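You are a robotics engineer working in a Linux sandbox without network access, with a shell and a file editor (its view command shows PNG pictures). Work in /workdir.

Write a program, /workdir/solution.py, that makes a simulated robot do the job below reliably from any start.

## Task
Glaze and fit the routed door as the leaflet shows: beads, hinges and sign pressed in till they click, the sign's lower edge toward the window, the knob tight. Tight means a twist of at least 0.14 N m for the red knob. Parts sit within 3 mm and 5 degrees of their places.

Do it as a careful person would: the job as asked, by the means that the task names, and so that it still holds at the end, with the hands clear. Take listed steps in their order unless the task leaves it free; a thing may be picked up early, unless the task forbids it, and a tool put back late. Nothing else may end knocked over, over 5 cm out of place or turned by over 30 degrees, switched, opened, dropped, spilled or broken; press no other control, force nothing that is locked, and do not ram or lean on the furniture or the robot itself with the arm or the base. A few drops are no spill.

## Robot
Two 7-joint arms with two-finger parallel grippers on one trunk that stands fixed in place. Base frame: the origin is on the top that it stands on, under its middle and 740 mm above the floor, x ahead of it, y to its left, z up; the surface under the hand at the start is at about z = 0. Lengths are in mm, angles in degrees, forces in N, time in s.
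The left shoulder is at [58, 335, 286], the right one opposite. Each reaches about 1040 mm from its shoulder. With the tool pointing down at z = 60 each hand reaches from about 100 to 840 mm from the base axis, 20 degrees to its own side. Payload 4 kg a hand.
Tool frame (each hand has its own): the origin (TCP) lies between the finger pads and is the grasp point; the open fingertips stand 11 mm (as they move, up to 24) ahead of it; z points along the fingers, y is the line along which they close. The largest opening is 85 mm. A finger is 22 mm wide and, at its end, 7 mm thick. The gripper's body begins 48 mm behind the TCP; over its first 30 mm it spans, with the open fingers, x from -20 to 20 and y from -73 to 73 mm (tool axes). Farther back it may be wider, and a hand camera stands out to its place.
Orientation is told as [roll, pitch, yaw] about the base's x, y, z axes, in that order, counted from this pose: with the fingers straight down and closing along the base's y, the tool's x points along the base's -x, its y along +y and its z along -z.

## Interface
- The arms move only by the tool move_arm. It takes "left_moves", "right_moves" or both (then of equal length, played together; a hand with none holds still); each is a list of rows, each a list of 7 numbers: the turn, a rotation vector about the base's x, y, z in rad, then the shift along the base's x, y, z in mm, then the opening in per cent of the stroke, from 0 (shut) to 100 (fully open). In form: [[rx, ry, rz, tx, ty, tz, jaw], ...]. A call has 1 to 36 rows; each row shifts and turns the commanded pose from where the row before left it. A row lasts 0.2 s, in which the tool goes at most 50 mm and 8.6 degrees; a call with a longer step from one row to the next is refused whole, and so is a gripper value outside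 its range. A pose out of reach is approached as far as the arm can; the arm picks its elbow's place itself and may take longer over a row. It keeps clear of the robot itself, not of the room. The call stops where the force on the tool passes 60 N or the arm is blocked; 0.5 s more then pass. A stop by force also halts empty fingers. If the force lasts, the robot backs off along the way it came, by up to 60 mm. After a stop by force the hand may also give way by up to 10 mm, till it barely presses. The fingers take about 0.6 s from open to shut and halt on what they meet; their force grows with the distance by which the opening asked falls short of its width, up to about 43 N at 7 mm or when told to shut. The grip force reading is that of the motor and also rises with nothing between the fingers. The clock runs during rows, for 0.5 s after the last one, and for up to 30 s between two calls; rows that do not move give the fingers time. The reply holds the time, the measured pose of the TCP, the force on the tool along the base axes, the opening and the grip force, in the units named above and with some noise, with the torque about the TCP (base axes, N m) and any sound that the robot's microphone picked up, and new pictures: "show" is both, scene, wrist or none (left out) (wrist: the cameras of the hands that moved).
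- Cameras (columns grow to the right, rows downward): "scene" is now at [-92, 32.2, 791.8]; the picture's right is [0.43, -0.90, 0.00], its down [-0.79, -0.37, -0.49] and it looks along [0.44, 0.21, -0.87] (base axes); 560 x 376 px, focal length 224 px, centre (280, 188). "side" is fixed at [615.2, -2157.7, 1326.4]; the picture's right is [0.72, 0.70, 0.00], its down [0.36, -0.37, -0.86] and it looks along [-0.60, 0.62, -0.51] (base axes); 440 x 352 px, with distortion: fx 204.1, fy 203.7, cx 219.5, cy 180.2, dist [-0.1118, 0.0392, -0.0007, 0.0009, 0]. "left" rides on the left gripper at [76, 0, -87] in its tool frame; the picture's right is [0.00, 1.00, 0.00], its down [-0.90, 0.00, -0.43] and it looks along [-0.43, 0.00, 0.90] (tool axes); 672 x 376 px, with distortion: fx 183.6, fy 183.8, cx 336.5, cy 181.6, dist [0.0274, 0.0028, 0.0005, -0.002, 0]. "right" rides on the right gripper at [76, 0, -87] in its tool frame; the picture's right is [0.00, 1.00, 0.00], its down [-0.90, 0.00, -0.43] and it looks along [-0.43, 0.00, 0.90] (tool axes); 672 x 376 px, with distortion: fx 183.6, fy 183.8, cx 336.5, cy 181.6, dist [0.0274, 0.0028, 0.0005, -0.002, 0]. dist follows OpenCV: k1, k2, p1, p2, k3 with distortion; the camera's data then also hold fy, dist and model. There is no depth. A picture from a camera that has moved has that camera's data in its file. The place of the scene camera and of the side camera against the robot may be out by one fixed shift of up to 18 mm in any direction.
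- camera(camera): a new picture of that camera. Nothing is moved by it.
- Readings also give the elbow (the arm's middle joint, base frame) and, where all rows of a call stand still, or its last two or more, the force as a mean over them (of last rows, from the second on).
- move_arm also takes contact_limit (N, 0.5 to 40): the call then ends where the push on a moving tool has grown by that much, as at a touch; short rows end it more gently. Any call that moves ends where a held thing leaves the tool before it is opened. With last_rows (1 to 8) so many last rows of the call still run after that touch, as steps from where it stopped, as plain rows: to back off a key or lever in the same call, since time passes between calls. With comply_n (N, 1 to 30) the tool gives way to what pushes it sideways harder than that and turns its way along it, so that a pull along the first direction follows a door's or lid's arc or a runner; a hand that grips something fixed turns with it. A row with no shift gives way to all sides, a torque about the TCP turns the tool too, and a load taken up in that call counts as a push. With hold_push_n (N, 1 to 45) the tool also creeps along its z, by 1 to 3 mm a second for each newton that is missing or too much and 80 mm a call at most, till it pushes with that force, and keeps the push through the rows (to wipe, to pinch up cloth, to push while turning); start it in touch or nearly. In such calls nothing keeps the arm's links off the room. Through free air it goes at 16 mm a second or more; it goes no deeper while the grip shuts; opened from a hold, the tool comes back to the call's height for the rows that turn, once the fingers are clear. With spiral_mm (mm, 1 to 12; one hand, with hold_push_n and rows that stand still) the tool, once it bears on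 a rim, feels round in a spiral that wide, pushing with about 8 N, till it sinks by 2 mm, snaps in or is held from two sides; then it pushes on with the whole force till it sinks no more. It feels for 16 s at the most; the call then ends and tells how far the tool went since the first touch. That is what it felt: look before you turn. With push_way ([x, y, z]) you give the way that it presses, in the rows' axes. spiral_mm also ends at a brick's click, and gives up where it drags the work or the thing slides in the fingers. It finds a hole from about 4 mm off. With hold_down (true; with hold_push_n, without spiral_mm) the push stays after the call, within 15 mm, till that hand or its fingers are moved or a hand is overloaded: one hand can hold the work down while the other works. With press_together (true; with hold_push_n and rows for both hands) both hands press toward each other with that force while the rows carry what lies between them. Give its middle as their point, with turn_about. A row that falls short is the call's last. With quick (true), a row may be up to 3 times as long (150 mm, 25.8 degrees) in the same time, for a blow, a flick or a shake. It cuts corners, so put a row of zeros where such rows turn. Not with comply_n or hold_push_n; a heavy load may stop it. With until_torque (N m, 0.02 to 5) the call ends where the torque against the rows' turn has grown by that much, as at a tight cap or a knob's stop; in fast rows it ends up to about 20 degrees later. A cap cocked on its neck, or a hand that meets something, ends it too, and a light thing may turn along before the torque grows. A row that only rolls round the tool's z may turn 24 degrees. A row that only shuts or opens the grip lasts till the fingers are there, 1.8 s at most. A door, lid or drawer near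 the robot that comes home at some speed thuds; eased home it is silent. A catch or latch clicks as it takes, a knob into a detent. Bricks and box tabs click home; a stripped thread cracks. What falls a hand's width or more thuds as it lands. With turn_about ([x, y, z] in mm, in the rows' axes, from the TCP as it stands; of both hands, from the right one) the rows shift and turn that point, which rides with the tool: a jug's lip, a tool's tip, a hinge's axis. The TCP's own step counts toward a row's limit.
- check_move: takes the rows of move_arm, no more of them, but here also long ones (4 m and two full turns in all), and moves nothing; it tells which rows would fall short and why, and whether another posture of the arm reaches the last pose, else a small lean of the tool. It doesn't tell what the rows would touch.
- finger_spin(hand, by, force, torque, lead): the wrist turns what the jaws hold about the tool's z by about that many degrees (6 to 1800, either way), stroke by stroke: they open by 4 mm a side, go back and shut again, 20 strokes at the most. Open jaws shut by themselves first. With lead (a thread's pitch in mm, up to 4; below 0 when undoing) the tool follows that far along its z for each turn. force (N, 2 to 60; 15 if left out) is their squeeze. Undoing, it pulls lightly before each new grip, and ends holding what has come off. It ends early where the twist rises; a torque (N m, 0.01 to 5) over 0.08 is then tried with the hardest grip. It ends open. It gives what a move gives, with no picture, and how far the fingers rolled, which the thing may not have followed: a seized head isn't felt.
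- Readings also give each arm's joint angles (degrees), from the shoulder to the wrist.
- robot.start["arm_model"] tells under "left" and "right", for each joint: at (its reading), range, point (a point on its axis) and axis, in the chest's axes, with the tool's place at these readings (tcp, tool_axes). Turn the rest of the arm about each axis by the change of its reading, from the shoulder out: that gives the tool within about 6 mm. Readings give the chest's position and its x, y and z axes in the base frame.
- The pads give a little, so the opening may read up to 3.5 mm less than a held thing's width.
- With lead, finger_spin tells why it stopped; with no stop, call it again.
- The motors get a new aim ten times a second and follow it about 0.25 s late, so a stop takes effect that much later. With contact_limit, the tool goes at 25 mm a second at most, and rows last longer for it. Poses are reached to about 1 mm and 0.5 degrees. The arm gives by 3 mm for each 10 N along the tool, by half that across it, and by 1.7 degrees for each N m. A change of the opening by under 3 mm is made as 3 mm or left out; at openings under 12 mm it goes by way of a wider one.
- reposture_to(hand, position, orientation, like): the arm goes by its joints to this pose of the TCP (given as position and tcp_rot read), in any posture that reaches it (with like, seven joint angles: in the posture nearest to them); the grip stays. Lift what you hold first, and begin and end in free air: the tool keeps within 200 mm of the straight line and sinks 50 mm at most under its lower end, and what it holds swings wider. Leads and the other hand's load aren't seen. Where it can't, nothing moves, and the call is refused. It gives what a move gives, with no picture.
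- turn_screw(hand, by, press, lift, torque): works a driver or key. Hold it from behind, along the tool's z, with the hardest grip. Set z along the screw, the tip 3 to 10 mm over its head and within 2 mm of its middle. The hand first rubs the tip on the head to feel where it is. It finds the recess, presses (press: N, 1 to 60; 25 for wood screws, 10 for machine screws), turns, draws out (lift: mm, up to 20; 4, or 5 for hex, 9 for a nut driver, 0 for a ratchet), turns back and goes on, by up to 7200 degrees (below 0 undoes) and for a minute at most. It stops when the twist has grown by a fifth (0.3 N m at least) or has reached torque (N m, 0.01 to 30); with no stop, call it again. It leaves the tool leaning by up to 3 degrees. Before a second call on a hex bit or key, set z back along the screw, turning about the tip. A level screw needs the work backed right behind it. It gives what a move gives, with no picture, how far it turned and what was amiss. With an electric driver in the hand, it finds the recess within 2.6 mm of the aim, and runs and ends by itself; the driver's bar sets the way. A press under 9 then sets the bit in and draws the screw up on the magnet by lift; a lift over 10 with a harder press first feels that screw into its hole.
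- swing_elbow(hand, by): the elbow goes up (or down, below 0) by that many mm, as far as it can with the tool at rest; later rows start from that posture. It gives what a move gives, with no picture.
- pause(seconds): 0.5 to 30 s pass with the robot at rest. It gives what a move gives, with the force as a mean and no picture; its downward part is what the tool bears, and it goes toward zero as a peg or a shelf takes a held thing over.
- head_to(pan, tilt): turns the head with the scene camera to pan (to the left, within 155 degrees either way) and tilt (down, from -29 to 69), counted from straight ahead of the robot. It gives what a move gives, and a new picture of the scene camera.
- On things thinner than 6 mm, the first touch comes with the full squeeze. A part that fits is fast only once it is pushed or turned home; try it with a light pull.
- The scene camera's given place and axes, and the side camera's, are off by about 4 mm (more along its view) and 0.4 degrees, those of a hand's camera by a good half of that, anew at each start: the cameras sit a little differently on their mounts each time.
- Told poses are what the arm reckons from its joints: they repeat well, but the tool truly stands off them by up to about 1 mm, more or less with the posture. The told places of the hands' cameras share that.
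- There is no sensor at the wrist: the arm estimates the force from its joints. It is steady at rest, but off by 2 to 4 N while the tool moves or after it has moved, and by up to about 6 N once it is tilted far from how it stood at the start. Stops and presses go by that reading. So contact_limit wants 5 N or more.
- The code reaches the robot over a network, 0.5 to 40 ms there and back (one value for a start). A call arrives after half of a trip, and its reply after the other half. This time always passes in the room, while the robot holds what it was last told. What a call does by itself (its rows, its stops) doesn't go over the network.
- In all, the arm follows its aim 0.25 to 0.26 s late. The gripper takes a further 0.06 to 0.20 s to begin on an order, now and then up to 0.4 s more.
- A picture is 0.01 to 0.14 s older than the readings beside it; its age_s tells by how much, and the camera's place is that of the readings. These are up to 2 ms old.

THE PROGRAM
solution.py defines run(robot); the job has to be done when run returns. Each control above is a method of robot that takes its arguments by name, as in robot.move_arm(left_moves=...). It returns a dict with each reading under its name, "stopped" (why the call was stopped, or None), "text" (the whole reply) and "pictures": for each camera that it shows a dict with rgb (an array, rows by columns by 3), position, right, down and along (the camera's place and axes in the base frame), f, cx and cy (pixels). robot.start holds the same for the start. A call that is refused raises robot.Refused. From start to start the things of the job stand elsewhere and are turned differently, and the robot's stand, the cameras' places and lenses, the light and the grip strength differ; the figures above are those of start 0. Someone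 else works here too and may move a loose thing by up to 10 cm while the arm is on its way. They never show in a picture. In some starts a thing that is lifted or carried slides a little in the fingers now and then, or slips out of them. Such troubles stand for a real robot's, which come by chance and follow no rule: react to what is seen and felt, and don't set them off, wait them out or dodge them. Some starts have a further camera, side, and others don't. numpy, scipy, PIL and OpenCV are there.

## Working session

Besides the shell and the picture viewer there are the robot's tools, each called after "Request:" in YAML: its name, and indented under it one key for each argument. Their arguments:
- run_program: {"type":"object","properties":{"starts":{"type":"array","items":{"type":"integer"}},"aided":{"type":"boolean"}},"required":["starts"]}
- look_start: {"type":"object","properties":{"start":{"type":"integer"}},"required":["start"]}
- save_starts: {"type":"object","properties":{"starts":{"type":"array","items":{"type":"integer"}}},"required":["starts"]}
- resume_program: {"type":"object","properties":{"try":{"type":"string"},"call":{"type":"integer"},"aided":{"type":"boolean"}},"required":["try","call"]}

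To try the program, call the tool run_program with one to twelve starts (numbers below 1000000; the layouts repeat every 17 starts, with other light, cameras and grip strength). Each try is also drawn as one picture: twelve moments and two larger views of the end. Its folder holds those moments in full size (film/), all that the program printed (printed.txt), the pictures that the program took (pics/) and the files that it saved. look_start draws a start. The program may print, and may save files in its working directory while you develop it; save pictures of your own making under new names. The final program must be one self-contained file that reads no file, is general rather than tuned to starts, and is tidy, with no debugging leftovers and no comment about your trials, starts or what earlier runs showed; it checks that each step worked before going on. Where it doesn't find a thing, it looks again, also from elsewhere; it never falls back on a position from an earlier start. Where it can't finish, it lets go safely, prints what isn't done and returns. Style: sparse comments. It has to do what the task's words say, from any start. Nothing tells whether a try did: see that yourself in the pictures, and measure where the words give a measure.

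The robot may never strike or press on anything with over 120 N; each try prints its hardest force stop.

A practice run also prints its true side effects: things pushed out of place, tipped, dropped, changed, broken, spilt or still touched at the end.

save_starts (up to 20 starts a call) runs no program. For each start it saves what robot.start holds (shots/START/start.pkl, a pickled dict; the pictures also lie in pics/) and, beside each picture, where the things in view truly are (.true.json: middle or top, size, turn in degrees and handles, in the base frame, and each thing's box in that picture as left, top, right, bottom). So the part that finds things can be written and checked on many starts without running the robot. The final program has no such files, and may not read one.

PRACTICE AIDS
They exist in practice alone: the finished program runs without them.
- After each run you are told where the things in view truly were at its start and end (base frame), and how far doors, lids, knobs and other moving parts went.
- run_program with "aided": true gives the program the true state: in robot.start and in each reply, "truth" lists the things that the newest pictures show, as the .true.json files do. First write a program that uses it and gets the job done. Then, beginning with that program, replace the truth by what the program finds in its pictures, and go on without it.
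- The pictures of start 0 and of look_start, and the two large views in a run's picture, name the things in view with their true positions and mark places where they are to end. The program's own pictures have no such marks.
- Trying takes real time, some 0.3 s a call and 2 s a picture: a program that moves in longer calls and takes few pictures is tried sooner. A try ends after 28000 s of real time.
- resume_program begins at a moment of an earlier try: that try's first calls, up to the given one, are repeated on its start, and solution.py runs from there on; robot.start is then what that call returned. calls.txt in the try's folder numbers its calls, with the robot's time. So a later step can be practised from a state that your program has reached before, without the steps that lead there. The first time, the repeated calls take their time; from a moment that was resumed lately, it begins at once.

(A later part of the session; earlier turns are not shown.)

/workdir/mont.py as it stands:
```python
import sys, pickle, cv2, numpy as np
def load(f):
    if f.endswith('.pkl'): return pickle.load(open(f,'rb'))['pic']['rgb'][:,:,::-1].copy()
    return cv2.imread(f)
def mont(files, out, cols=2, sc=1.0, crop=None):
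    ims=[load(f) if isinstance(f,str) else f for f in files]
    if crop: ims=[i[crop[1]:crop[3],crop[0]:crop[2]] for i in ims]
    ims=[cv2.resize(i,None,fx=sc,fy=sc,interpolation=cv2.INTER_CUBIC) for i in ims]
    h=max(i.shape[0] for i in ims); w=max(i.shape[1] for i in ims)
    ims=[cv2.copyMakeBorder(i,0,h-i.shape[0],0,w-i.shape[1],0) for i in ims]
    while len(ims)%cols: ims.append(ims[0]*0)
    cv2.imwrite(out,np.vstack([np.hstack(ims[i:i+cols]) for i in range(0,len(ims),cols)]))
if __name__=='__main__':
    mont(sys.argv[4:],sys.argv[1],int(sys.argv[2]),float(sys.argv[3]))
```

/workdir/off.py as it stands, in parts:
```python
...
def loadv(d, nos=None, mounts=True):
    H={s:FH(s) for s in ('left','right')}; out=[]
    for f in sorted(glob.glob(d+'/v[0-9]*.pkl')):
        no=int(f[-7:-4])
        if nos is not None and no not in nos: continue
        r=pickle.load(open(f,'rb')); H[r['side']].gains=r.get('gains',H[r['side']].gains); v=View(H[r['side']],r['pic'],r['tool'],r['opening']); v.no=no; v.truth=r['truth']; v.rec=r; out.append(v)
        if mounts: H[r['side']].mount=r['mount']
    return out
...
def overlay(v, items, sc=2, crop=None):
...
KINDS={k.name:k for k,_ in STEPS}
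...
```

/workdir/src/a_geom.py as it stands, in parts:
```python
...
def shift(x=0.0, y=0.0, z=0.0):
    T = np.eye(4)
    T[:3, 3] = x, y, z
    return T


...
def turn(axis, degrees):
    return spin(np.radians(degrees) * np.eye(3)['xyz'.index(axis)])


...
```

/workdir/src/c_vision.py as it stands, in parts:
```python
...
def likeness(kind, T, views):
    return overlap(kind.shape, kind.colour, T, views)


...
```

```bash
cd /workdir; sed -n 290,530p src/f_job.py; cat dev.py mk.sh tr.py
```

```text
            yield from self.seatings(hand, load, target)
            yield from self.handovers(hand, load, target)
        yield from self.set_downs(hand, load)

    def picks(self, kind, part, views, target):
        """Hands and grips to take the part with, judged also by what has to follow."""
        relief = Relief(Chart(shift(*part[:2, 3]), (-180, 180), (-180, 180), 2.5), views, self.views,
                        self.room.known() + [(kind.body, part)])
        options, onward = [], {}
        for hand in self.hands:
            grips = []
            for twin, grip in itertools.product(kind.twins, kind.grips):
                if lean(T := part @ twin @ grip.tool) < 50:
                    grips.append((grip.cost + 12 * (not grip.fits) + (lean(T) / 18) ** 2 + hand.parked
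                                  + abs(hand.winding(T) - hand.wound()) / 200, hand, part @ twin, grip))
            options += itertools.islice(ranked(grips, lambda hand, part, grip: self.cost(
                hand, part @ grip.tool, min(grip.width + 14, STROKE), relief)), 20)

        def extra(hand, _, grip):
            if (key := (hand, id(grip))) not in onward:
                onward[key] = least(self.ways_on(hand, Load(kind, grip, inv(grip.tool)), target))
            return onward[key] - 12 * (not grip.fits)

        return ranked(options, extra)

    # ------------------------------------------------------------ handling

    def fetch(self, kind, part, views, target):
        for cost, hand, part, grip in itertools.islice(self.picks(kind, part, views, target), 8):
            trace('pick', hand.side, 'cost', cost, 'lean', lean(part @ grip.tool), 'offset', grip.offset, 'fits', grip.fits)
            hand.prepare(grip.width + 14)
            with contextlib.suppress(NoWay):
                self.send(hand, backed(part @ grip.tool, 45))
                self.forget(kind, part)
                self.lead = part[:3, 3]
                self.grasp(hand, kind, part, grip, [self.look(hand)], 0.2)
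                self.lead = None
                return
        raise Trouble(f'the {kind.name} could not be reached')

    def grasp(self, hand, kind, part, grip, views, play):
        """From just before the part: look, go in gently and shut the fingers."""
        seen = refitted(kind, part, views, firmness((2, 2, play), (0.2, 0.2, 2), grip.tool))
        trace('pregrasp', views[-1].no, offset_deg(inv(part @ grip.tool) @ seen @ grip.tool), 'like', likeness(kind, part, views), likeness(kind, seen, views))
        if likeness(kind, part, views) < 0.5 or likeness(kind, seen, views) < 0.68:
            raise Trouble(f'the {kind.name} has moved')
        goal = seen @ grip.tool
        hand.follow([backed(goal, 32)])
        hand.feel(goal)
        off = (inv(hand.pose) @ goal)[:3, 3]
        if np.linalg.norm(off) > 2.5:
            hand.back_off()
            raise Trouble(f'a finger met something beside the {kind.name}')
        hand.open_to(0)
        trace('shut', hand.opening, 'off', off)
        if not -4.5 < hand.opening - grip.width < 2.5:
            hand.open_to(max(hand.opening + 6, grip.width + 14))
            hand.back_off()
            raise Trouble(f'the grip on the {kind.name} failed')
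        hand.load = Load(kind, grip, shift(off[0], 0, off[2]) @ inv(grip.tool))

    def hand_over(self, giver, X, twin, grip):
        taker, kind = giver.other, giver.load.kind
        trace('handover', X[:3, 3], 'offset', grip.offset, 'pitch', lean(grip.tool))
        self.send(giver, X @ inv(giver.load.pose))
        self.recheck(giver)
        part = giver.pose @ giver.load.pose @ twin
        taker.prepare(grip.width + 16)
        self.travel(taker, backed(part @ grip.tool, 60) @ shift(x=-45))
        views = [self.look(taker)]
        taker.follow([backed(part @ grip.tool, 45)])
        try:
            self.grasp(taker, kind, part, grip, views + [self.look(taker)], 2)
        except Trouble:
            giver.load = giver.load and giver.load._replace(sure=False)
            taker.back_off(30)
            raise
        giver.release(12)
        giver.back_off(60)

    def set_down(self, hand, T):
        trace('set down')
        self.send(hand, raised(T, 20))
        hand.feel(raised(T, -8))
        self.lead = (hand.pose @ hand.load.pose)[:3, 3]
        hand.release(10)
        hand.back_off()

    def seat(self, hand, twin, target):
        """Put the load into its place and make it fast."""
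        kind = hand.load.kind
        lift = kind.rim + 9 - kind.foot(target)

        def holding(x=0.0, y=0.0, z=0.0):
            return self.room.door @ target @ shift(x, y, z) @ inv(hand.load.pose @ twin)

        def height():
            trace('  at', offset_deg(inv(self.room.door @ target) @ hand.pose @ hand.load.pose @ twin), hand.stopped[:40])
            return hand.pose[2, 3] - holding()[2, 3]

        def driven(x, slack, *forces):
            if not hand.clicked and height() > kind.proud + slack:
                return False
            if kind.inset and not hand.clicked:
                hand.follow([holding(x, 0, height() + 0.5)])
            return not kind.snaps or hand.press(*forces)

        self.send(hand, holding(z=lift))
        self.lead = (self.room.door @ target)[:3, 3]
        for n, (x, y) in enumerate(NUDGES):
            self.refit_door(self.recheck(hand))
            hand.clicked, slack = False, 3.5 + n * kind.snaps
            hand.feel(holding(x, y + kind.inset, lift), holding(x, y + kind.inset, -9))
            if driven(x, slack, 28):
                break
            hand.grope()
            if driven(x, slack, 28, 40) or height() < 1:
                break
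            hand.follow([holding(x, y, lift)])
        else:
            hand.load = hand.load._replace(sure=False)
            raise Trouble(f'the {kind.name} did not go in')
        height()
        hand.release()
        hand.back_off()
        return hand.clicked or self.secure(kind, target)

    def secure(self, kind, target):
        """Drive home a part that lies in its place, and feel whether it is down."""
        place = self.room.door @ target
        if kind is KNOB:
            self.tighten(place)
        options = [(grip.cost + 3 * hand.parked + abs(hand.winding(T) - hand.wound()) / 100, hand, T)
                   for hand, twin, grip in itertools.product(self.hands, kind.twins, kind.touches)
                   if lean(T := place @ twin @ grip.tool) < 30]
        for _, hand, T in itertools.islice(ranked(options, lambda hand, T: self.cost(hand, T, 0)), 6):
            with contextlib.suppress(NoWay):
                self.send(hand, raised(T, 45))
                hand.open_to(0)
                hand.clicked = False
                hand.follow([raised(T, 20)])
                hand.feel(raised(T, -4))
                trace('touch', hand.pose[2, 3] - T[2, 3])
                if kind.snaps and hand.stopped and hand.pose[2, 3] - T[2, 3] < kind.proud + 1:
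                    hand.press(30, 42)
                height = hand.pose[2, 3] - T[2, 3]
                trace('secure', kind.name, height, hand.clicked)
                hand.back_off()
                return hand.clicked or -2 < height < (0.4 if kind.snaps else 2)
        raise Trouble(f'the fitted {kind.name} could not be reached')

    def tighten(self, place):
        grip, options = KNOB.grips[0], []
        opening = grip.width + 12
        for hand, yaw in itertools.product(self.hands, range(0, 360, 15)):
            stroke = [raised(place, 1) @ turn('z', yaw - STRIDE * t) @ grip.tool for t in np.linspace(0, 1, 5)]
            if hand.winding(stroke[0]) < hand.winding(stroke[-1]):
                options.append((3 * hand.parked + abs(hand.winding(stroke[0]) - hand.wound()) / 100, hand, stroke))
        strokes = ranked(options, lambda hand, stroke: sum(self.cost(hand, T, opening) for T in stroke))
        for _, hand, (start, *_) in itertools.islice(strokes, 6):
            hand.prepare(opening)
            with contextlib.suppress(NoWay):
                self.send(hand, backed(start, 30))
                hand.feel(start)
                for _ in range(3600 // STRIDE):
                    rolled = hand.finger_spin(STRIDE)
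                    trace('spin', rolled, hand.stopped, offset_deg(inv(start) @ hand.pose), hand.joints[6])
                    if hand.stopped:
                        break
                    hand.follow(hand.sweep(hand.pose, start))
                tight = 'torque asked' in hand.stopped
                hand.open_to(opening)
                hand.back_off()
                if tight:
                    return
                break
        raise Trouble('the knob could not be tightened')

    def take_a_way(self, ways):
        for _, act in itertools.islice(ways, 10):
            with contextlib.suppress(NoWay):
                return act()
        raise NoWay('found no way on with the part in hand')

    def advance(self, kind, target):
        """Take the next step with a part; True when it is fitted."""
        for hand in self.hands:
            if hand.load:
                return self.take_a_way(self.ways_on(hand, hand.load, target))
        part, views = self.locate(kind)
        trace('found', kind.name, part[:3, 3], offset_deg(part)[3:], 'like', likeness(kind, part, views), [v.no for v in views])
        if kind.lies_at(part, self.room.door @ target):
            self.lead = part[:3, 3]
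            if (done := self.secure(kind, target)) or kind is KNOB:
                return done
        return self.fetch(kind, part, views, target)

    def fit(self, kind, target):
        self.lead, self.seating_costs, troubles = None, {}, 0
        for _ in range(20):
            try:
                if self.advance(kind, target):
                    return self.room.parts.append((kind, target))
            except Trouble as trouble:
                trace('TROUBLE', trouble)
                if isinstance(trouble, Slipped):
                    self.lead = trouble.place
                if (troubles := troubles + 1) > 7:
                    raise
        raise Trouble(f'the {kind.name} would not stay in its place')

    def finish(self):
        """Lay down whatever is still held, and take the hands away."""
        for hand in self.hands:
            with contextlib.suppress(Trouble):
                if hand.load:
                    self.take_a_way(self.set_downs(hand, hand.load))
            with contextlib.suppress(Trouble):
                if hand.load:
                    hand.feel(placed(hand.pose, (*hand.pose[:2, 3], 0)))
                    hand.release()
                    hand.back_off()
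        for hand in self.hands * bool(self.room):
            with contextlib.suppress(Trouble):
                self.park(hand)


def run(robot):
    job = Job(robot)
    todo = [(kind, target) for kind, targets in STEPS for target in targets]
    try:
        job.begin()
        while todo:
            job.fit(*todo[0])
            del todo[0]
    except (Trouble, robot.Refused) as trouble:
        print(f'Stopped: {trouble}. Not done: {", ".join(kind.name for kind, _ in todo)}.')
    with contextlib.suppress(robot.Refused):
        job.finish()


import pickle as _pk, time as _tm
_count = [0]; _now = [0.0]
def _picture(self):
    reply = self.call(self.still(1), show='wrist')
    _count[0] += 1
    _pk.dump(dict(pic=reply['pictures'][self.side], side=self.side, tool=self.pose, opening=self.opening, truth=reply.get('truth'), mount=self.mount, gains=self.gains,
                  load=self.load and (self.load.kind.name, self.load.pose), door=_job[0].room and _job[0].room.door), open(f'v{_count[0]:03d}.pkl', 'wb'))
    v = View(self, reply['pictures'][self.side], self.pose, self.opening); v.no = _count[0]
    return v
Hand.picture = _picture
np.set_printoptions(precision=2, suppress=True, linewidth=200)
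_log = open('trace.txt', 'w'); _calls = [0]; _job = [None]
def trace(*a):
    print(f'[{_calls[0]} {_now[0]:.0f}s cpu{_tm.process_time():.0f} w{(_tm.time() - _t0) / 60:.0f}]', *[f'{x:.2f}' if isinstance(x, float) else x for x in a], file=_log, flush=True)
def offset_deg(T):
    return np.r_[T[:3, 3], np.degrees(rotvec(T))]
_note = Hand.note
_t0 = _tm.time(); _bad = [0]
def _note2(self, reply, rows=None):
    _now[0] = reply.get('time_s', 0); _calls[0] += 1
    for l in reply['text'].splitlines():
        if not l.startswith(('left_', 'right_', 'left joints', 'right joints', 'chest', 'head', 'time_s', 'stopped in row', 'stops so', 'fingers rolled', 'strokes')): trace('   >>', l[:200])
    if _tm.time() - _t0 > 4500 or _bad[0] > 200: trace('GUARD'); raise SystemExit('dev guard')
    return _note(self, reply, rows)
Hand.note = _note2
_cf = Hand.can_follow
def _cf2(self, poses):
    self.checked = 'refused'; ok = _cf(self, poses); _calls[0] += 1
    _bad[0] += not ok
    if _bad[0] > 200: trace('GUARD'); raise SystemExit('dev guard')
    if not ok: trace('   check', self.side, poses[-1][:3, 3], 'lean', lean(poses[-1]), self.checked[:300].replace('\n', ' | '))
    return ok
Hand.can_follow = _cf2
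_init = Job.__init__
def _init2(self, robot):
    _job[0] = self; _init(self, robot); _calls[0] = 0
Job.__init__ = _init2
_cal = Job.calibrate
def _cal2(self, hand):
    _cal(self, hand); r = self.room
    trace('calibrated', hand.side, offset_deg(hand.mount), 'door', offset_deg(r.door), 'leaflets', [offset_deg(inv(r.door) @ T)[[0, 1, 5]] for T in r.leaflets], 'walls', [round(d - n @ r.door[:3, 3]) for n, d in r.walls])
Job.calibrate = _cal2
_fit = Job.fit
def _fit2(self, kind, target):
    n = len(self.room.parts); r = self.room
    _pk.dump(dict(start={k: v for k, v in _start[0].items() if k != 'pictures'}, time=_now[0], n=n, count=_count[0], door=r.door, leaflets=r.leaflets, walls=r.walls, tops=r.relief.tops, frame=r.chart.frame,
                  hands=[dict(mount=h.mount, gains=h.gains, jaw=h.jaw, parked=h.parked, aim=h.aim) for h in self.hands],
                  views=[(v.no, np.packbits(v.seen)) for v in self.views]), open(f'state{n}.pkl', 'wb'))
    trace('STEP', n, kind.name)
    return _fit(self, kind, target)
Job.fit = _fit2
_start = [None]; _run = run
def run(robot):
    _start[0] = robot.start
    _run(robot); trace('END')
def restore(robot, folder, n):
    s = _pk.load(open(f'/workdir/runs/{folder}/state{n}.pkl', 'rb')); _start[0] = robot.start = {**s['start'], **robot.start}
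    job = Job(robot); _count[0] = 500
    for h, d in zip(job.hands, s['hands']): h.__dict__.update(d)
    for no, seen in s['views']:
        r = _pk.load(open(f'/workdir/runs/{folder}/v{no:03d}.pkl', 'rb')); v = View(job.hands[r['side'] == 'right'], r['pic'], r['tool'], r['opening']); v.no = no
        v.seen = np.unpackbits(seen)[:v.seen.size].reshape(v.seen.shape) > 0; job.views.append(v)
    room = job.room = Room(s['frame'], job.views[:2], [h.shoulder for h in job.hands]); room.door, room.leaflets, room.walls = s['door'], s['leaflets'], s['walls']
    room.relief = Relief(room.chart, job.views[:2], job.views[:2], room.known()); room.relief.tops = s['tops']
    todo = [(kind, target) for kind, targets in STEPS for target in targets]; room.parts = todo[:n]
    for v in job.views: job.mark(v)
    return job, todo[n:]
_travel = Job.travel
def _travel2(self, hand, goal):
    _travel(self, hand, goal)
    if abs(hand.joints[2]) > 60: trace('   joints', hand.side, hand.pose[:3, 3].round(), hand.joints.round())
Job.travel = _travel2
#!/bin/bash
# mk.sh [extra files]: build solution.py
cat src/*.py "$@" > solution.py && python3 -m py_compile solution.py
python3 lint.py
import sys,re,glob
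# tr.py RUN START [from-step [to-step]] : condensed trace
f=glob.glob(f'runs/{sys.argv[1]}_start{sys.argv[2]}/trace.txt')[0]
a=int(sys.argv[3]) if len(sys.argv)>3 else -1; b=int(sys.argv[4]) if len(sys.argv)>4 else 99
step=-1; last=None; n=0; out=[]
for l in open(f):
    l=l.rstrip(); m=re.search(r'STEP (\d+)',l)
    if m: step=int(m.group(1))
    if not a<=step<=b: continue
    l=re.sub(r'^\[(\d+) (\d+)s cpu\d+ w\d+\]',r'\1',l); l=re.sub(r' +',' ',l).replace('[ ','[').replace(' ]',']')
    m=re.match(r'\d+ check (\w+ \[.*?\] lean \S+).*?(\(row.*|refused|$)',l)
    if m:
        key=m.group(1)
        if key==last: n+=1; out[-1]=re.sub(r' x\d+$','',out[-1])+f' x{n}'; continue
        last=key; n=1; l=l.split()[0]+' check '+key+' '+m.group(2).replace('(1 is at the shoulder)','').replace('another posture of the arm reaches the last pose','OTHER')[:110]
    else: last=None
    out.append(l[:200])
print('\n'.join(out))
```

```bash
cd /workdir; cat body.py; cut -c1-220 runs/020_start0/printed.txt | head -90
```

```text
def run(robot):
    job = Job(robot); _start[0] = robot.start
    def sw(h, r):
        e = np.array(r[h.side + '_elbow']) - h.shoulder; a = unit(h.arm(h.pose)); up = unit(np.array([0, 0, 1]) - a * a[2])
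        return f"sw {np.degrees(np.arctan2(e @ np.cross(a, up), e @ up)):.0f} j {h.joints.round().astype(int)}"
    def go(h, T, n=6):
        rows = h.rows(h.sweep(h.pose, T)); out = []
        for i in range(0, len(rows), n): r = h.call(rows[i:i + n]); out.append(sw(h, r).split()[1])
        print(h.side, 'go', T[:3, 3].round(), 'wind', round(h.winding(T)), len(rows), 'rows', ' '.join(out), sw(h, r), h.stopped, f"t {r['time_s']}")
    def up(h, by=300):
        p = h.pose; r = h.note(robot.swing_elbow(hand=h.side, by=by)); print('  up', sw(h, r), apart(p, h.pose)[0].round(1), h.stopped, f"t {r['time_s']}", [l for l in r['text'].splitlines() if not l.startswith(('left_', 'right_', 'chest', 'head', 'time'))][:2])
    def at(h, az, r, z, wind, app=(0, 0, -1)):
        return tool_pose((*(h.shoulder + turn('z', az)[:3, 0] * r)[:2], z), az - wind, app)
    L, R = job.hands
    up(R); go(R, at(R, 0, 380, 300, 180)); up(R); up(L)
    go(L, at(L, 20, 400, 300, L.winding(L.pose))); up(L)
    go(L, at(L, 20, 400, 300, 180)); up(L)
    go(L, at(L, 20, 400, 300, 330)); up(L)
    go(L, at(L, 20, 400, 300, 30)); up(L)
    go(L, at(L, -18, 360, 130, 230))
    for i in range(2): print('  still', sw(L, L.call(L.still(10))))
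    up(L)
    go(L, at(L, -18, 360, 70, 230)); go(L, at(L, -18, 360, 130, 230)); up(L)
    go(L, at(L, 60, 350, 130, 230)); up(L)
    go(L, at(L, 60, 240, 130, 230)); up(L)
    go(L, at(L, -20, 240, 130, 130)); up(L)
    go(L, at(L, 60, 370, 300, 130)); up(L)
    go(R, at(R, 60, 450, 130, 100)); up(R)
    go(R, at(R, 55, 480, 130, 180, (0, .707, -.707))); up(R)
    go(R, at(R, 60, 330, 130, 300)); up(R)
    go(R, at(R, 60, 330, 130, 60), 36); up(R); up(R, -30); up(R, 10)
  up sw -0 j [ 52  25   4  76  -2  78 132] 0.1  t 0.8 ['right hand out of reach, approached as far as the arm can: row 1']
right go [ 440. -330.  300.] wind 180 26 rows -3 -6 -6 -10 -11 sw -11 j [ 37  13  47  97 -10  74  11]  t 8.6
  up sw -11 j [37 13 47 97 -9 74 11] 0.3  t 9.4 ['right hand out of reach, approached as far as the arm can: row 1']
  up sw 12 j [ -19   24   27   79  -11   80 -134] 0.0  t 10.2 ['left hand out of reach, approached as far as the arm can: row 1']
left go [436. 467. 300.] wind 36 4 rows 5 sw 5 j [  -3   14   22   93   -5   74 -138]  t 11.5
  up sw 5 j [  -3   14   22   93   -5   74 -138] 0.2  t 12.3 ['left hand out of reach, approached as far as the arm can: row 1']
left go [436. 467. 300.] wind 180 21 rows 3 2 -0 -1 sw -1 j [-19  14   1  92   0  74   1]  t 18.5
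  up sw -1 j [-19  14   1  92   0  74   1] 0.1  t 19.3 ['left hand out of reach, approached as far as the arm can: row 1']
left go [436. 467. 300.] wind 330 22 rows -3 -4 -6 -8 sw -8 j [-37  15 -21  92   5  74 145]  t 25.7
  up sw -8 j [-37  15 -21  92   5  74 145] 0.1  t 26.5 ['left hand out of reach, approached as far as the arm can: row 1']
left go [436. 467. 300.] wind 30 43 rows -6 -4 -1 0 1 3 5 5 sw 5 j [  -2   13   22   93   -5   74 -145]  t 39.1
  up sw 5 j [  -2   13   22   93   -5   74 -145] 0.1  t 39.9 ['left hand out of reach, approached as far as the arm can: row 1']
left go [402. 219. 130.] wind 230 58 rows 4 2 1 -0 -1 -3 -5 -7 -10 -13 sw -13 j [ -4  24 -29 117  17  42  32]  t 56.6
  still sw -13 j [ -4  24 -29 117  17  42  32]
  still sw -13 j [ -4  24 -29 117  17  42  32]
  up sw -7 j [  6  22 -16 117   9  41  41] 0.5  t 62.8 ['left hand out of reach, approached as far as the arm can: row 1']
left go [402. 219.  70.] wind 230 2 rows -8 sw -8 j [  8  30 -13 121  12  30  38]  t 63.7
left go [402. 219. 130.] wind 230 2 rows -8 sw -8 j [  6  22 -16 117   9  41  40]  t 64.6
  up sw -8 j [  6  23 -16 117   9  42  40] 0.1  t 65.4 ['left hand out of reach, approached as far as the arm can: row 1']
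left go [235. 633. 130.] wind 230 12 rows -2 3 sw 3 j [-51  20  12 120  -7  40  58]  t 69.7
  up sw 3 j [-51  20  12 120  -7  40  58] 0.5  t 70.5 ['left hand out of reach, approached as far as the arm can: row 1']
left go [180. 538. 130.] wind 230 3 rows 1 sw 1 j [-49   9  13 138  -4  34  55]  t 72.5
  up sw 1 j [-49   9  13 138  -4  34  55] 0.1  t 73.3 ['left hand out of reach, approached as far as the arm can: row 1']
left go [286. 248. 130.] wind 130 15 rows -0 -2 -2 sw -2 j [ 14   9  -6 137   2  34 -52]  t 77.8
  up sw -2 j [ 14   9  -6 137   2  33 -52] 0.4  t 78.6 ['left hand out of reach, approached as far as the arm can: row 1']
left go [245. 650. 300.] wind 130 16 rows -1 -1 7 sw 7 j [-31  10  35  98  -6  73 -43]  t 84.1
  up sw 7 j [-31  10  35  99  -6  73 -43] 1.1  t 84.9 ['left hand out of reach, approached as far as the arm can: row 1']
right go [285.  60. 130.] wind 100 20 rows -6 -5 -2 -1 sw -1 j [ 62  31   4 100  -2  49  82]  t 91.2
  up sw -1 j [ 62  31   4 101  -2  49  82] 0.4  t 92.0 ['right hand out of reach, approached as far as the arm can: row 1']
right go [335.  63. 130.] wind 157 14 rows 2 33 48 sw 48 j [-10  53 -65 127 -60 -10  87]  t 96.3
  up sw 32 j [ -2  43 -49 128  52  -8 -29] 0.7  t 101.3 ['right hand out of reach, approached as far as the arm can: row 1']
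right go [225. -44. 130.] wind 300 21 rows 27 18 8 5 sw 5 j [  51   19  -12  122    6   39 -127]  t 107.5
  up sw 5 j [  51   19  -12  122    6   39 -127] 0.3  t 108.3 ['right hand out of reach, approached as far as the arm can: row 1']
right go [225. -44. 130.] wind 60 35 rows 46 sw 46 j [ 10  42 -76 121  50  58  66]  t 115.9
  up sw 7 j [ 47  20 -16 122   9  39 110] 0.3  t 118.6 ['right hand out of reach, approached as far as the arm can: row 1']
  up sw 26 j [ 20  29 -54 122  33  46  85] 0.4  t 120.6 []
  up sw 22 j [ 24  26 -48 122  29  44  89] 0.2  t 121.6 []
```

```bash
cd /workdir; python3 tr.py 019 3 1 | head -120
```

```text
61 STEP 1 long bead
70 found long bead [363.51 99.27 8.5] [-0. -0. 173.78] like 0.85 [16, 17, 18]
70 pick left cost 0.07 lean 0.00 offset 0 fits True
73 pregrasp 19 [-0.09 -0.14 0.11 -0. -0. -0.05] like 0.90 0.89
76 shut 11.20 off [0.55 0.13 0.01]
79 in hand 20 [0. -0.03 0.64] like 0.85 0.86
79 door [0.3 -0.07 -0.] 0.05
80 at [0.54 1.26 5.59 0.1 0.3 0.05] stopped in row 7 (left hand): the force
81 >> the left tool went since the first touch: [1.3, -1.0, -3.2]
81 at [-0.2 -0.32 2.2 -0.1 -0.5 0.45] stopped in row 3 (left hand): it sank an
81 at [-0.2 -0.32 2.2 -0.1 -0.5 0.45] stopped in row 3 (left hand): it sank an
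83 >> heard: snap
83 at [-0.07 0.27 -2.51 -0.1 0.1 -0.05] stopped in row 13 (left hand): the force
85 STEP 2 long bead
94 found long bead [355.94 0.8 8.5] [0. -0. 10.01] like 0.86 [21, 22, 23]
94 pick right cost 3.93 lean 6.00 offset 0 fits True
99 pregrasp 24 [0. 0. 0. -0. 0. 0.] like 0.00 0.00
99 TROUBLE the long bead has moved
119 found long bead [347.13 100.21 8.5] [-0. -0. 13.39] like 0.86 [28, 29, 30]
119 pick right cost 3.15 lean 0.00 offset -16 fits True
124 pregrasp 31 [-0.81 0.42 0.09 -0. 0.02 -0.01] like 0.87 0.90
127 shut 11.20 off [-0.02 -0.02 -0.32]
130 in hand 32 [-0. -0.02 10.03] like 0.78 0.87
130 door [-0.72 0. -0.02] 0.06
131 at [-0.08 1.94 5.62 -0.2 0. -0.14] stopped in row 7 (right hand): the force
132 >> the right tool went since the first touch: [-2.1, -1.9, -2.1]
132 at [1.72 -0.4 2.03 0.8 1.1 -0.15]
132 at [1.72 -0.4 2.03 0.8 1.1 -0.15]
134 >> heard: snap
134 at [-0.19 -0.58 -2.58 0. 0. 0.26] stopped in row 18 (right hand): the forc
136 STEP 3 short bead
145 found short bead [486.44 8.25 5.5] [70.07 68.04 68.04] like 0.87 [33, 34, 35]
145 pick right cost 14.41 lean 6.00 offset -34 fits False
148 pregrasp 36 [-0.13 0.33 -0. 0.01 -0.01 -0.03] like 0.92 0.94
151 shut 16.80 off [0.67 0.56 -0.44]
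151 handover [370. 0. 95.] offset 0 pitch 6.00
153 joints right [336. -20. 110.] [-23. 54. -62. 135. -26. -5. 15.]
154 in hand 37 [0. 0. 23.56] like 0.51 0.63
159 pregrasp 39 [-0.23 0. -0.05 0. 0. -0.01] like 0.00 0.00
160 TROUBLE the short bead has moved
160 set down
164 TROUBLE the short bead slipped out of the right hand
166 joints right [199. -573. 300.] [43. -34. 66. 112. 31. 84. -104.]
185 found short bead [299.54 87.95 5.5] [6.66 124.12 124.12] like 0.89 [43, 44, 45]
185 pick right cost 15.31 lean 6.00 offset 34 fits False
190 pregrasp 46 [0.08 0.31 -0.05 0. -0.03 -0.03] like 0.93 0.92
193 shut 17.10 off [0.11 -0.26 -0.67]
193 handover [370. 0. 95.] offset 0 pitch 6.00
195 joints right [336. -19. 110.] [-22. 53. -60. 134. -14. -4. 3.]
196 in hand 47 [0. -0.01 2.6] like 0.90 0.92
201 pregrasp 49 [0.04 0.15 0.52 -0.01 0.02 -0.51] like 0.82 0.82
204 shut 11.20 off [-0.08 -0.42 0.13]
211 in hand 50 [-0. 0.01 2.26] like 0.76 0.77
211 door [0.21 0.54 0.17] 0.07
212 at [-0.28 1.12 0.66 0.1 -0. -0.09] stopped in row 12 (left hand): the force
212 at [-0.28 1.12 0.66 0.1 -0. -0.09] stopped in row 12 (left hand): the force
214 >> heard: snap
214 at [-0.83 0.82 -2.74 0.1 0.1 -0.19] stopped in row 11 (left hand): the force
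216 STEP 4 short bead
225 found short bead [278.43 -76.89 5.5] [87.6 24.3 24.3] like 0.89 [51, 52, 53]
225 pick left cost 15.42 lean 0.00 offset 34 fits False
228 pregrasp 54 [-0.14 0.39 0.02 0. 0.08 0.16] like 0.92 0.91
231 shut 17.10 off [-0.49 -0.17 -0.08]
231 handover [370. 0. 95.] offset -16 pitch 0.00
234 in hand 55 [-0. -0. 0.32] like 0.93 0.93
236 joints right [310. -61. 157.] [-36. 44. -69. 139. -27. 4. 7.]
239 pregrasp 57 [-2.18 0.81 3.01 0. 0. 0.24] like 0.81 0.82
242 shut 11.20 off [-0.61 0.88 0.25]
249 in hand 58 [0. -0.01 0.05] like 0.83 0.83
249 door [0.16 -1.47 -0.13] 0.10
250 at [0.33 1.73 12.23 -0.1 -0.3 0.22] stopped in row 9 (right hand): the force
251 >> the right tool went since the first touch: [-0.8, 0.7, -8.3]
251 at [0.48 2.8 1.38 0.28 -2.6 -0.87] stopped in row 3 (right hand): it sank a
251 at [0.48 2.8 1.38 0.28 -2.6 -0.87] stopped in row 3 (right hand): it sank a
254 at [0.29 1.04 -2.65 0.3 -0. -0.08] stopped in row 18 (right hand): the forc
254 at [0.29 1.04 -2.65 0.3 -0. -0.08] stopped in row 18 (right hand): the forc
261 touch 9.90
261 secure short bead 9.90 False
264 joints right [200. -574. 300.] [18. -13. 67. 112. 12. 74. -75.]
273 found short bead [349.1 221.13 33.02] [-0.17 -10.85 -0.06] like 0.81 [59, 60, 61]
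273 pick left cost 0.54 lean 4.86 offset 0 fits True
276 pregrasp 62 [0.52 -0.01 -0.02 0. 0.01 0.3] like 0.83 0.83
279 shut 10.80 off [0.31 0.48 -0.36]
282 in hand 63 [0. -0.01 0.99] like 0.82 0.82
282 door [-0.09 0.61 -0.02] 0.10
283 at [0.3 1.43 17.31 0.1 0.1 0.13] stopped in row 6 (left hand): the force
284 >> the left tool went since the first touch: [-1.8, 0.5, -8.8]
284 at [-0.17 1.85 7.44 0.09 -2.3 -0.47] stopped in row 3 (left hand): it sank an
284 at [-0.17 1.85 7.44 0.09 -2.3 -0.47] stopped in row 3 (left hand): it sank an
286 in hand 64 [0. -0.02 -5.27] like 0.78 0.75
286 door [0.01 0.3 -0.02] 0.08
287 at [1.17 1.59 8.91 0. 0. -0.04] stopped in row 9 (left hand): the force
288 >> the left tool went since the first touch: [1.7, 2.5, -0.9]
288 at [2.88 4. 6.33 -0.2 0.4 -0.02]
288 at [2.88 4. 6.33 -0.2 0.4 -0.02]
291 at [5.25 0.23 -2.11 -0.1 -0.6 0.37] stopped in row 12 (left hand): the force
291 at [5.25 0.23 -2.11 -0.1 -0.6 0.37] stopped in row 12 (left hand): the force
298 touch 9.40
298 secure short bead 9.40 False
308 found short bead [348.86 220.61 32.3] [-0.68 -11.27 0.31] like 0.78 [65, 66, 67]
308 pick left cost 0.55 lean 5.32 offset 0 fits True
311 pregrasp 68 [0.74 0.03 -0.01 -0. -0.01 0.2] like 0.81 0.81
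314 shut 10.80 off [-0.15 0.6 0.03]
317 in hand 69 [0. 0. 1.6] like 0.79 0.82
317 door [0.91 0.26 0.09] 0.10
318 at [0.05 1.04 7.68 0. 0. -0.13] stopped in row 10 (left hand): the force
319 >> the left tool went since the first touch: [2.5, 1.7, -0.6]
319 at [2.5 2.84 4.79 0.2 0.1 1.65]
319 at [2.5 2.84 4.79 0.2 0.1 1.65]
322 at [1.74 -0.98 -4.33 -0.1 -0.2 -0.82] stopped in row 12 (left hand): the force
322 at [1.74 -0.98 -4.33 -0.1 -0.2 -0.82] stopped in row 12 (left hand): the force
329 touch 9.50
329 secure short bead 9.50 False
339 found short bead [350.14 219.78 32.06] [-0.78 -11.48 -0.79] like 0.79 [70, 71, 72]
339 pick left cost 0.56 lean 5.53 offset 0 fits True
342 pregrasp 73 [0.54 0.32 -0.02 0. -0.01 0.07] like 0.81 0.81
345 shut 10.80 off [0.17 0.37 -0.29]
348 in hand 74 [0. -0.01 5.77] like 0.76 0.85
348 door [-0.25 -0.88 0.02] 0.09
349 at [-0.1 1.38 10.11 0.1 -0.2 -0.06] stopped in row 10 (left hand): the force
```

```bash
cd /workdir; cat off.py; for s in 0 1 2 3 6 15; do echo "== $s"; grep -h -E "in hand|STEP" runs/019_start$s/trace.txt | sed -E 's/^\[[^]]*\] //; s/ +/ /g' | tr '\n' ';' | cut -c1-900; echo; done; ls runs | tr '\n' ' '
```

```text
import glob, pickle, sys, types, time
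exec(''.join(open(f).read() for f in sorted(glob.glob('src/*.py'))))
np.set_printoptions(precision=2, suppress=True, linewidth=170)
class FH:
    def __init__(s, side): s.side=side; s.mount=np.eye(4); s.gains=None
def loadv(d, nos=None, mounts=True):
    H={s:FH(s) for s in ('left','right')}; out=[]
    for f in sorted(glob.glob(d+'/v[0-9]*.pkl')):
        no=int(f[-7:-4])
        if nos is not None and no not in nos: continue
        r=pickle.load(open(f,'rb')); H[r['side']].gains=r.get('gains',H[r['side']].gains); v=View(H[r['side']],r['pic'],r['tool'],r['opening']); v.no=no; v.truth=r['truth']; v.rec=r; out.append(v)
        if mounts: H[r['side']].mount=r['mount']
    return out
def mosaic(views, frame, xs, ys, cell, z=0):
    ch=Chart(frame,xs,ys,cell); P=apply(frame,ch.grid+(0,0,z)); best=np.zeros(P.shape[:2]); im=np.zeros(P.shape,np.uint8)
    for v in views:
        uv=v.pixels(P); w=v.sees(uv)/np.linalg.norm(P-v.pose[:3,3],axis=-1); m=w>best
        im[m]=sample(v.rgb,uv)[m]; best=np.maximum(best,w)
    return im[::-1,::-1,::-1].copy()
def overlay(v, items, sc=2, crop=None):
    im=v.rgb[...,::-1].copy(); im[~v.seen]=(im[~v.seen]*.6+(40,0,0)).astype(np.uint8)
    im=cv2.resize(im,None,fx=sc,fy=sc,interpolation=cv2.INTER_CUBIC); allp=[]
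    for shape,T in items:
        pts=shape.outline(apply(inv(T),v.pose[:3,3]))[0] if isinstance(shape,Shape) else shape
        for p in (v.pixels(apply(T,pts))+.5)*sc-.5:
            cv2.circle(im,tuple(np.clip(p,-99,9999).round().astype(int)),1,(255,0,255),-1); allp.append(p)
    if crop:
        allp=np.array(allp); allp=allp[(allp>0).all(1)&(allp<im.shape[1::-1]).all(1)]
        c=np.clip(((allp.min(0)+allp.max(0))/2).astype(int)-crop*sc//2,0,np.array(im.shape[1::-1])-crop*sc); im=im[c[1]:c[1]+crop*sc,c[0]:c[0]+crop*sc]
    cv2.putText(im,str(getattr(v,'no','')),(3,14),0,.5,(255,255,255)); return im
from mont import mont
ML=shift(4.18,-1.11,3.49)@spin(np.radians((.18,-.16,-.22))); MR=shift(-.31,.07,-2.39)@spin(np.radians((-.25,.05,0)))
def oldv(files,hand,opening=0):
    out=[]
    for f in files:
        d=pickle.load(open(f,'rb')); T=shift(*d['p']); T[:3,:3]=d['R']; v=View(hand,d['pic'],T,opening); v.no=f[-6:-4]; out.append(v)
    return out
def wire(v,S,T,sc=5,crop=100):
    eye=apply(inv(T),v.pose[:3,3]); ray=unit(eye-S.points)
    vis=(((ray*S.normals1).sum(1)>0)|((ray*S.normals2).sum(1)>0))&(S.hit(eye,S.points)>.997)
    return overlay(v,[(S.points[vis],T)],sc,crop)
def startviews(s):
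    st=pickle.load(open(f'shots/{s}/start.pkl','rb')); st.setdefault('text',''); rb=types.SimpleNamespace(start=st); out=[]
    for side in ('left','right'):
        h=Hand(rb,side); v=View(h,st['pictures'][side],h.pose,h.opening); v.no=f'{s}{side[0]}'; out.append(v)
    return out
def things(s):
    import json; out={}
    for f in glob.glob(f'shots/{s}/pics/*.true.json'):
        for t in json.load(open(f))['things']: out[(t['name'],tuple(t['centre']))]=t
    return list(out.values())

KINDS={k.name:k for k,_ in STEPS}
def offset_deg(T): return np.r_[T[:3,3],np.degrees(rotvec(T))]
def marked(v):
    if v.rec.get('door') is not None:
        off=~grown(v.drawn(DOOR,v.rec['door']),2); v.masks['brass']=filled(v.masks['brass']|(v.masks['gleam']&off))
    return v
== 0
STEP 0 pane;in hand 15 [-0.01 0.01 -0.41] like 0.96 0.96;STEP 1 long bead;in hand 24 [-0. 0.01 6.52] like 0.87 0.93;STEP 2 long bead;in hand 29 [-0. 0.04 1.24] like 0.88 0.90;STEP 3 short bead;in hand 34 [0. 0.01 8.41] like 0.89 0.91;TROUBLE found no way on with the part in hand;TROUBLE found no way on with the part in hand;

== 1
STEP 0 pane;in hand 15 [-0.01 0.01 0.27] like 0.95 0.96;STEP 1 long bead;in hand 20 [-0. -0.02 0.7 ] like 0.64 0.64;

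== 2
STEP 0 pane;in hand 15 [-0.01 0. -0.04] like 0.95 0.95;STEP 1 long bead;in hand 20 [-0. 0.03 -0.1 ] like 0.85 0.85;STEP 2 long bead;in hand 32 [-0. 0.03 1.46] like 0.82 0.84;STEP 3 short bead;in hand 37 [-0. 0.02 1.85] like 0.92 0.92;in hand 40 [-0. 0.01 -0.58] like 0.80 0.80;

== 3
STEP 0 pane;in hand 15 [-0.01 0. -0.07] like 0.96 0.96;STEP 1 long bead;in hand 20 [ 0. -0.03 0.64] like 0.85 0.86;STEP 2 long bead;in hand 32 [-0. -0.02 10.03] like 0.78 0.87;STEP 3 short bead;in hand 37 [ 0. 0. 23.56] like 0.51 0.63;in hand 47 [ 0. -0.01 2.6 ] like 0.90 0.92;in hand 50 [-0. 0.01 2.26] like 0.76 0.77;STEP 4 short bead;in hand 55 [-0. -0. 0.32] like 0.93 0.93;in hand 58 [ 0. -0.01 0.05] like 0.83 0.83;in hand 63 [ 0. -0.01 0.99] like 0.82 0.82;in hand 64 [ 0. -0.02 -5.27] like 0.78 0.75;in hand 69 [0. 0. 1.6] like 0.79 0.82;in hand 74 [ 0. -0.01 5.77] like 0.76 0.85;in hand 79 [ 0. -0.01 0.36] like 0.83 0.83;

== 6
STEP 0 pane;in hand 34 [-0. 0.01 0.04] like 0.89 0.89;STEP 1 long bead;in hand 39 [0. 0.02 9.03] like 0.84 0.89;STEP 2 long bead;in hand 44 [-0. 0.04 -0.41] like 0.85 0.85;STEP 3 short bead;in hand 49 [ 0. 0.01 -0. ] like 0.92 0.92;in hand 52 [-0. 0.01 1.15] like 0.83 0.84;

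== 15
STEP 0 pane;in hand 15 [-0. 0.02 1.75] like 0.93 0.95;STEP 1 long bead;in hand 20 [ 0. 0. -0.26] like 0.93 0.93;in hand 23 [ 0. -0.03 -0.34] like 0.89 0.88;STEP 2 long bead;in hand 32 [-0. 0. -3.38] like 0.89 0.89;in hand 33 [-0. 0. -3.38] like 0.88 0.87;in hand 34 [-0. 0. -3.4] like 0.89 0.88;in hand 35 [-0. 0. -3.38] like 0.89 0.88;in hand 36 [-0. 0. -3.38] like 0.88 0.88;in hand 37 [-0. 0. -3.39] like 0.89 0.88;in hand 40 [ 0. -0.02 -0.22] like 0.91 0.90;STEP 3 short bead;in hand 45 [-0. 0. -0.62] like 0.93 0.93;in hand 48 [0. 0.02 0.87] like 0.88 0.89;STEP 4 short bead;

002_start7 003_start0 004_start0 005_start0 007_start1 007_start15 008_start1 008_start15 009_start0 010_start0 011_start0 012_start0 013_start0 014_start0 015_start0 016_start0 016_start5 017_start0 018_start0 018_start1 018_start15 018_start2 018_start3 018_start6 019_start0 019_start1 019_start15 019_start2 019_start3 019_start6 020_start0 
```

```bash
cd /workdir; cat > t12.py <<'E'
from off import *
ims=[]
for run,no in (('3',32),('0',24),('6',39),('3',20),('0',34),('3',37)):
    v=loadv(f'runs/019_start{run}',[no])[0]; name,pose=v.rec['load']; kind=KINDS[name]; T=v.tool@pose
    im=overlay(v,[(kind.shape,T)],3)[:, 230*3:442*3]
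    m=cv2.resize(v.masks['brown']*255,None,fx=3,fy=3,interpolation=cv2.INTER_NEAREST)[:,300*3:372*3]
    ims.append(np.hstack([im[:,50*3:-50*3],np.dstack([m]*3)]))
    best=sorted(((round(likeness(kind,v.tool@shift(x,0,z)@turn('y',p)@pose,[v]),2),x,z,p) for x in (-10,0,10) for z in (0,4,8) for p in (-12,-6,-3,0,3,6,12)),reverse=True)[:5]
    print(run,no,likeness(kind,T,[v]),best)
cv2.imwrite('v/a.png',cv2.resize(np.hstack(ims),None,fx=.6,fy=.6,interpolation=cv2.INTER_AREA))
E
python3 t12.py
```

```text
3 32 0.7706688824262568 [(np.float64(0.88), 10, 8, -12), (np.float64(0.86), 10, 4, -12), (np.float64(0.86), 0, 8, -3), (np.float64(0.86), 0, 8, -6), (np.float64(0.85), 0, 8, 0)]
0 24 0.8690882496343247 [(np.float64(0.94), 0, 8, 0), (np.float64(0.93), 0, 8, -3), (np.float64(0.92), 0, 8, -6), (np.float64(0.91), 10, 4, -12), (np.float64(0.91), 0, 4, 0)]
6 39 0.8483878907211421 [(np.float64(0.89), 0, 8, 0), (np.float64(0.89), 0, 8, -3), (np.float64(0.89), 0, 4, -3), (np.float64(0.88), 0, 8, -6), (np.float64(0.88), -10, 8, 0)]
3 20 0.8504698728579325 [(np.float64(0.92), 0, 8, -3), (np.float64(0.91), 0, 8, 0), (np.float64(0.9), 0, 4, -3), (np.float64(0.9), -10, 8, 0), (np.float64(0.89), 0, 8, -6)]
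0 34 0.8868577075098815 [(np.float64(0.91), 0, 8, 0), (np.float64(0.91), 0, 8, -6), (np.float64(0.91), 0, 8, -12), (np.float64(0.91), 0, 4, 0), (np.float64(0.9), 10, 8, -12)]
3 37 0.5041880572818157 [(np.float64(0.71), -10, 8, -12), (np.float64(0.68), -10, 4, -12), (np.float64(0.66), -10, 8, -6), (np.float64(0.64), 0, 8, -12), (np.float64(0.64), -10, 8, -3)]
```

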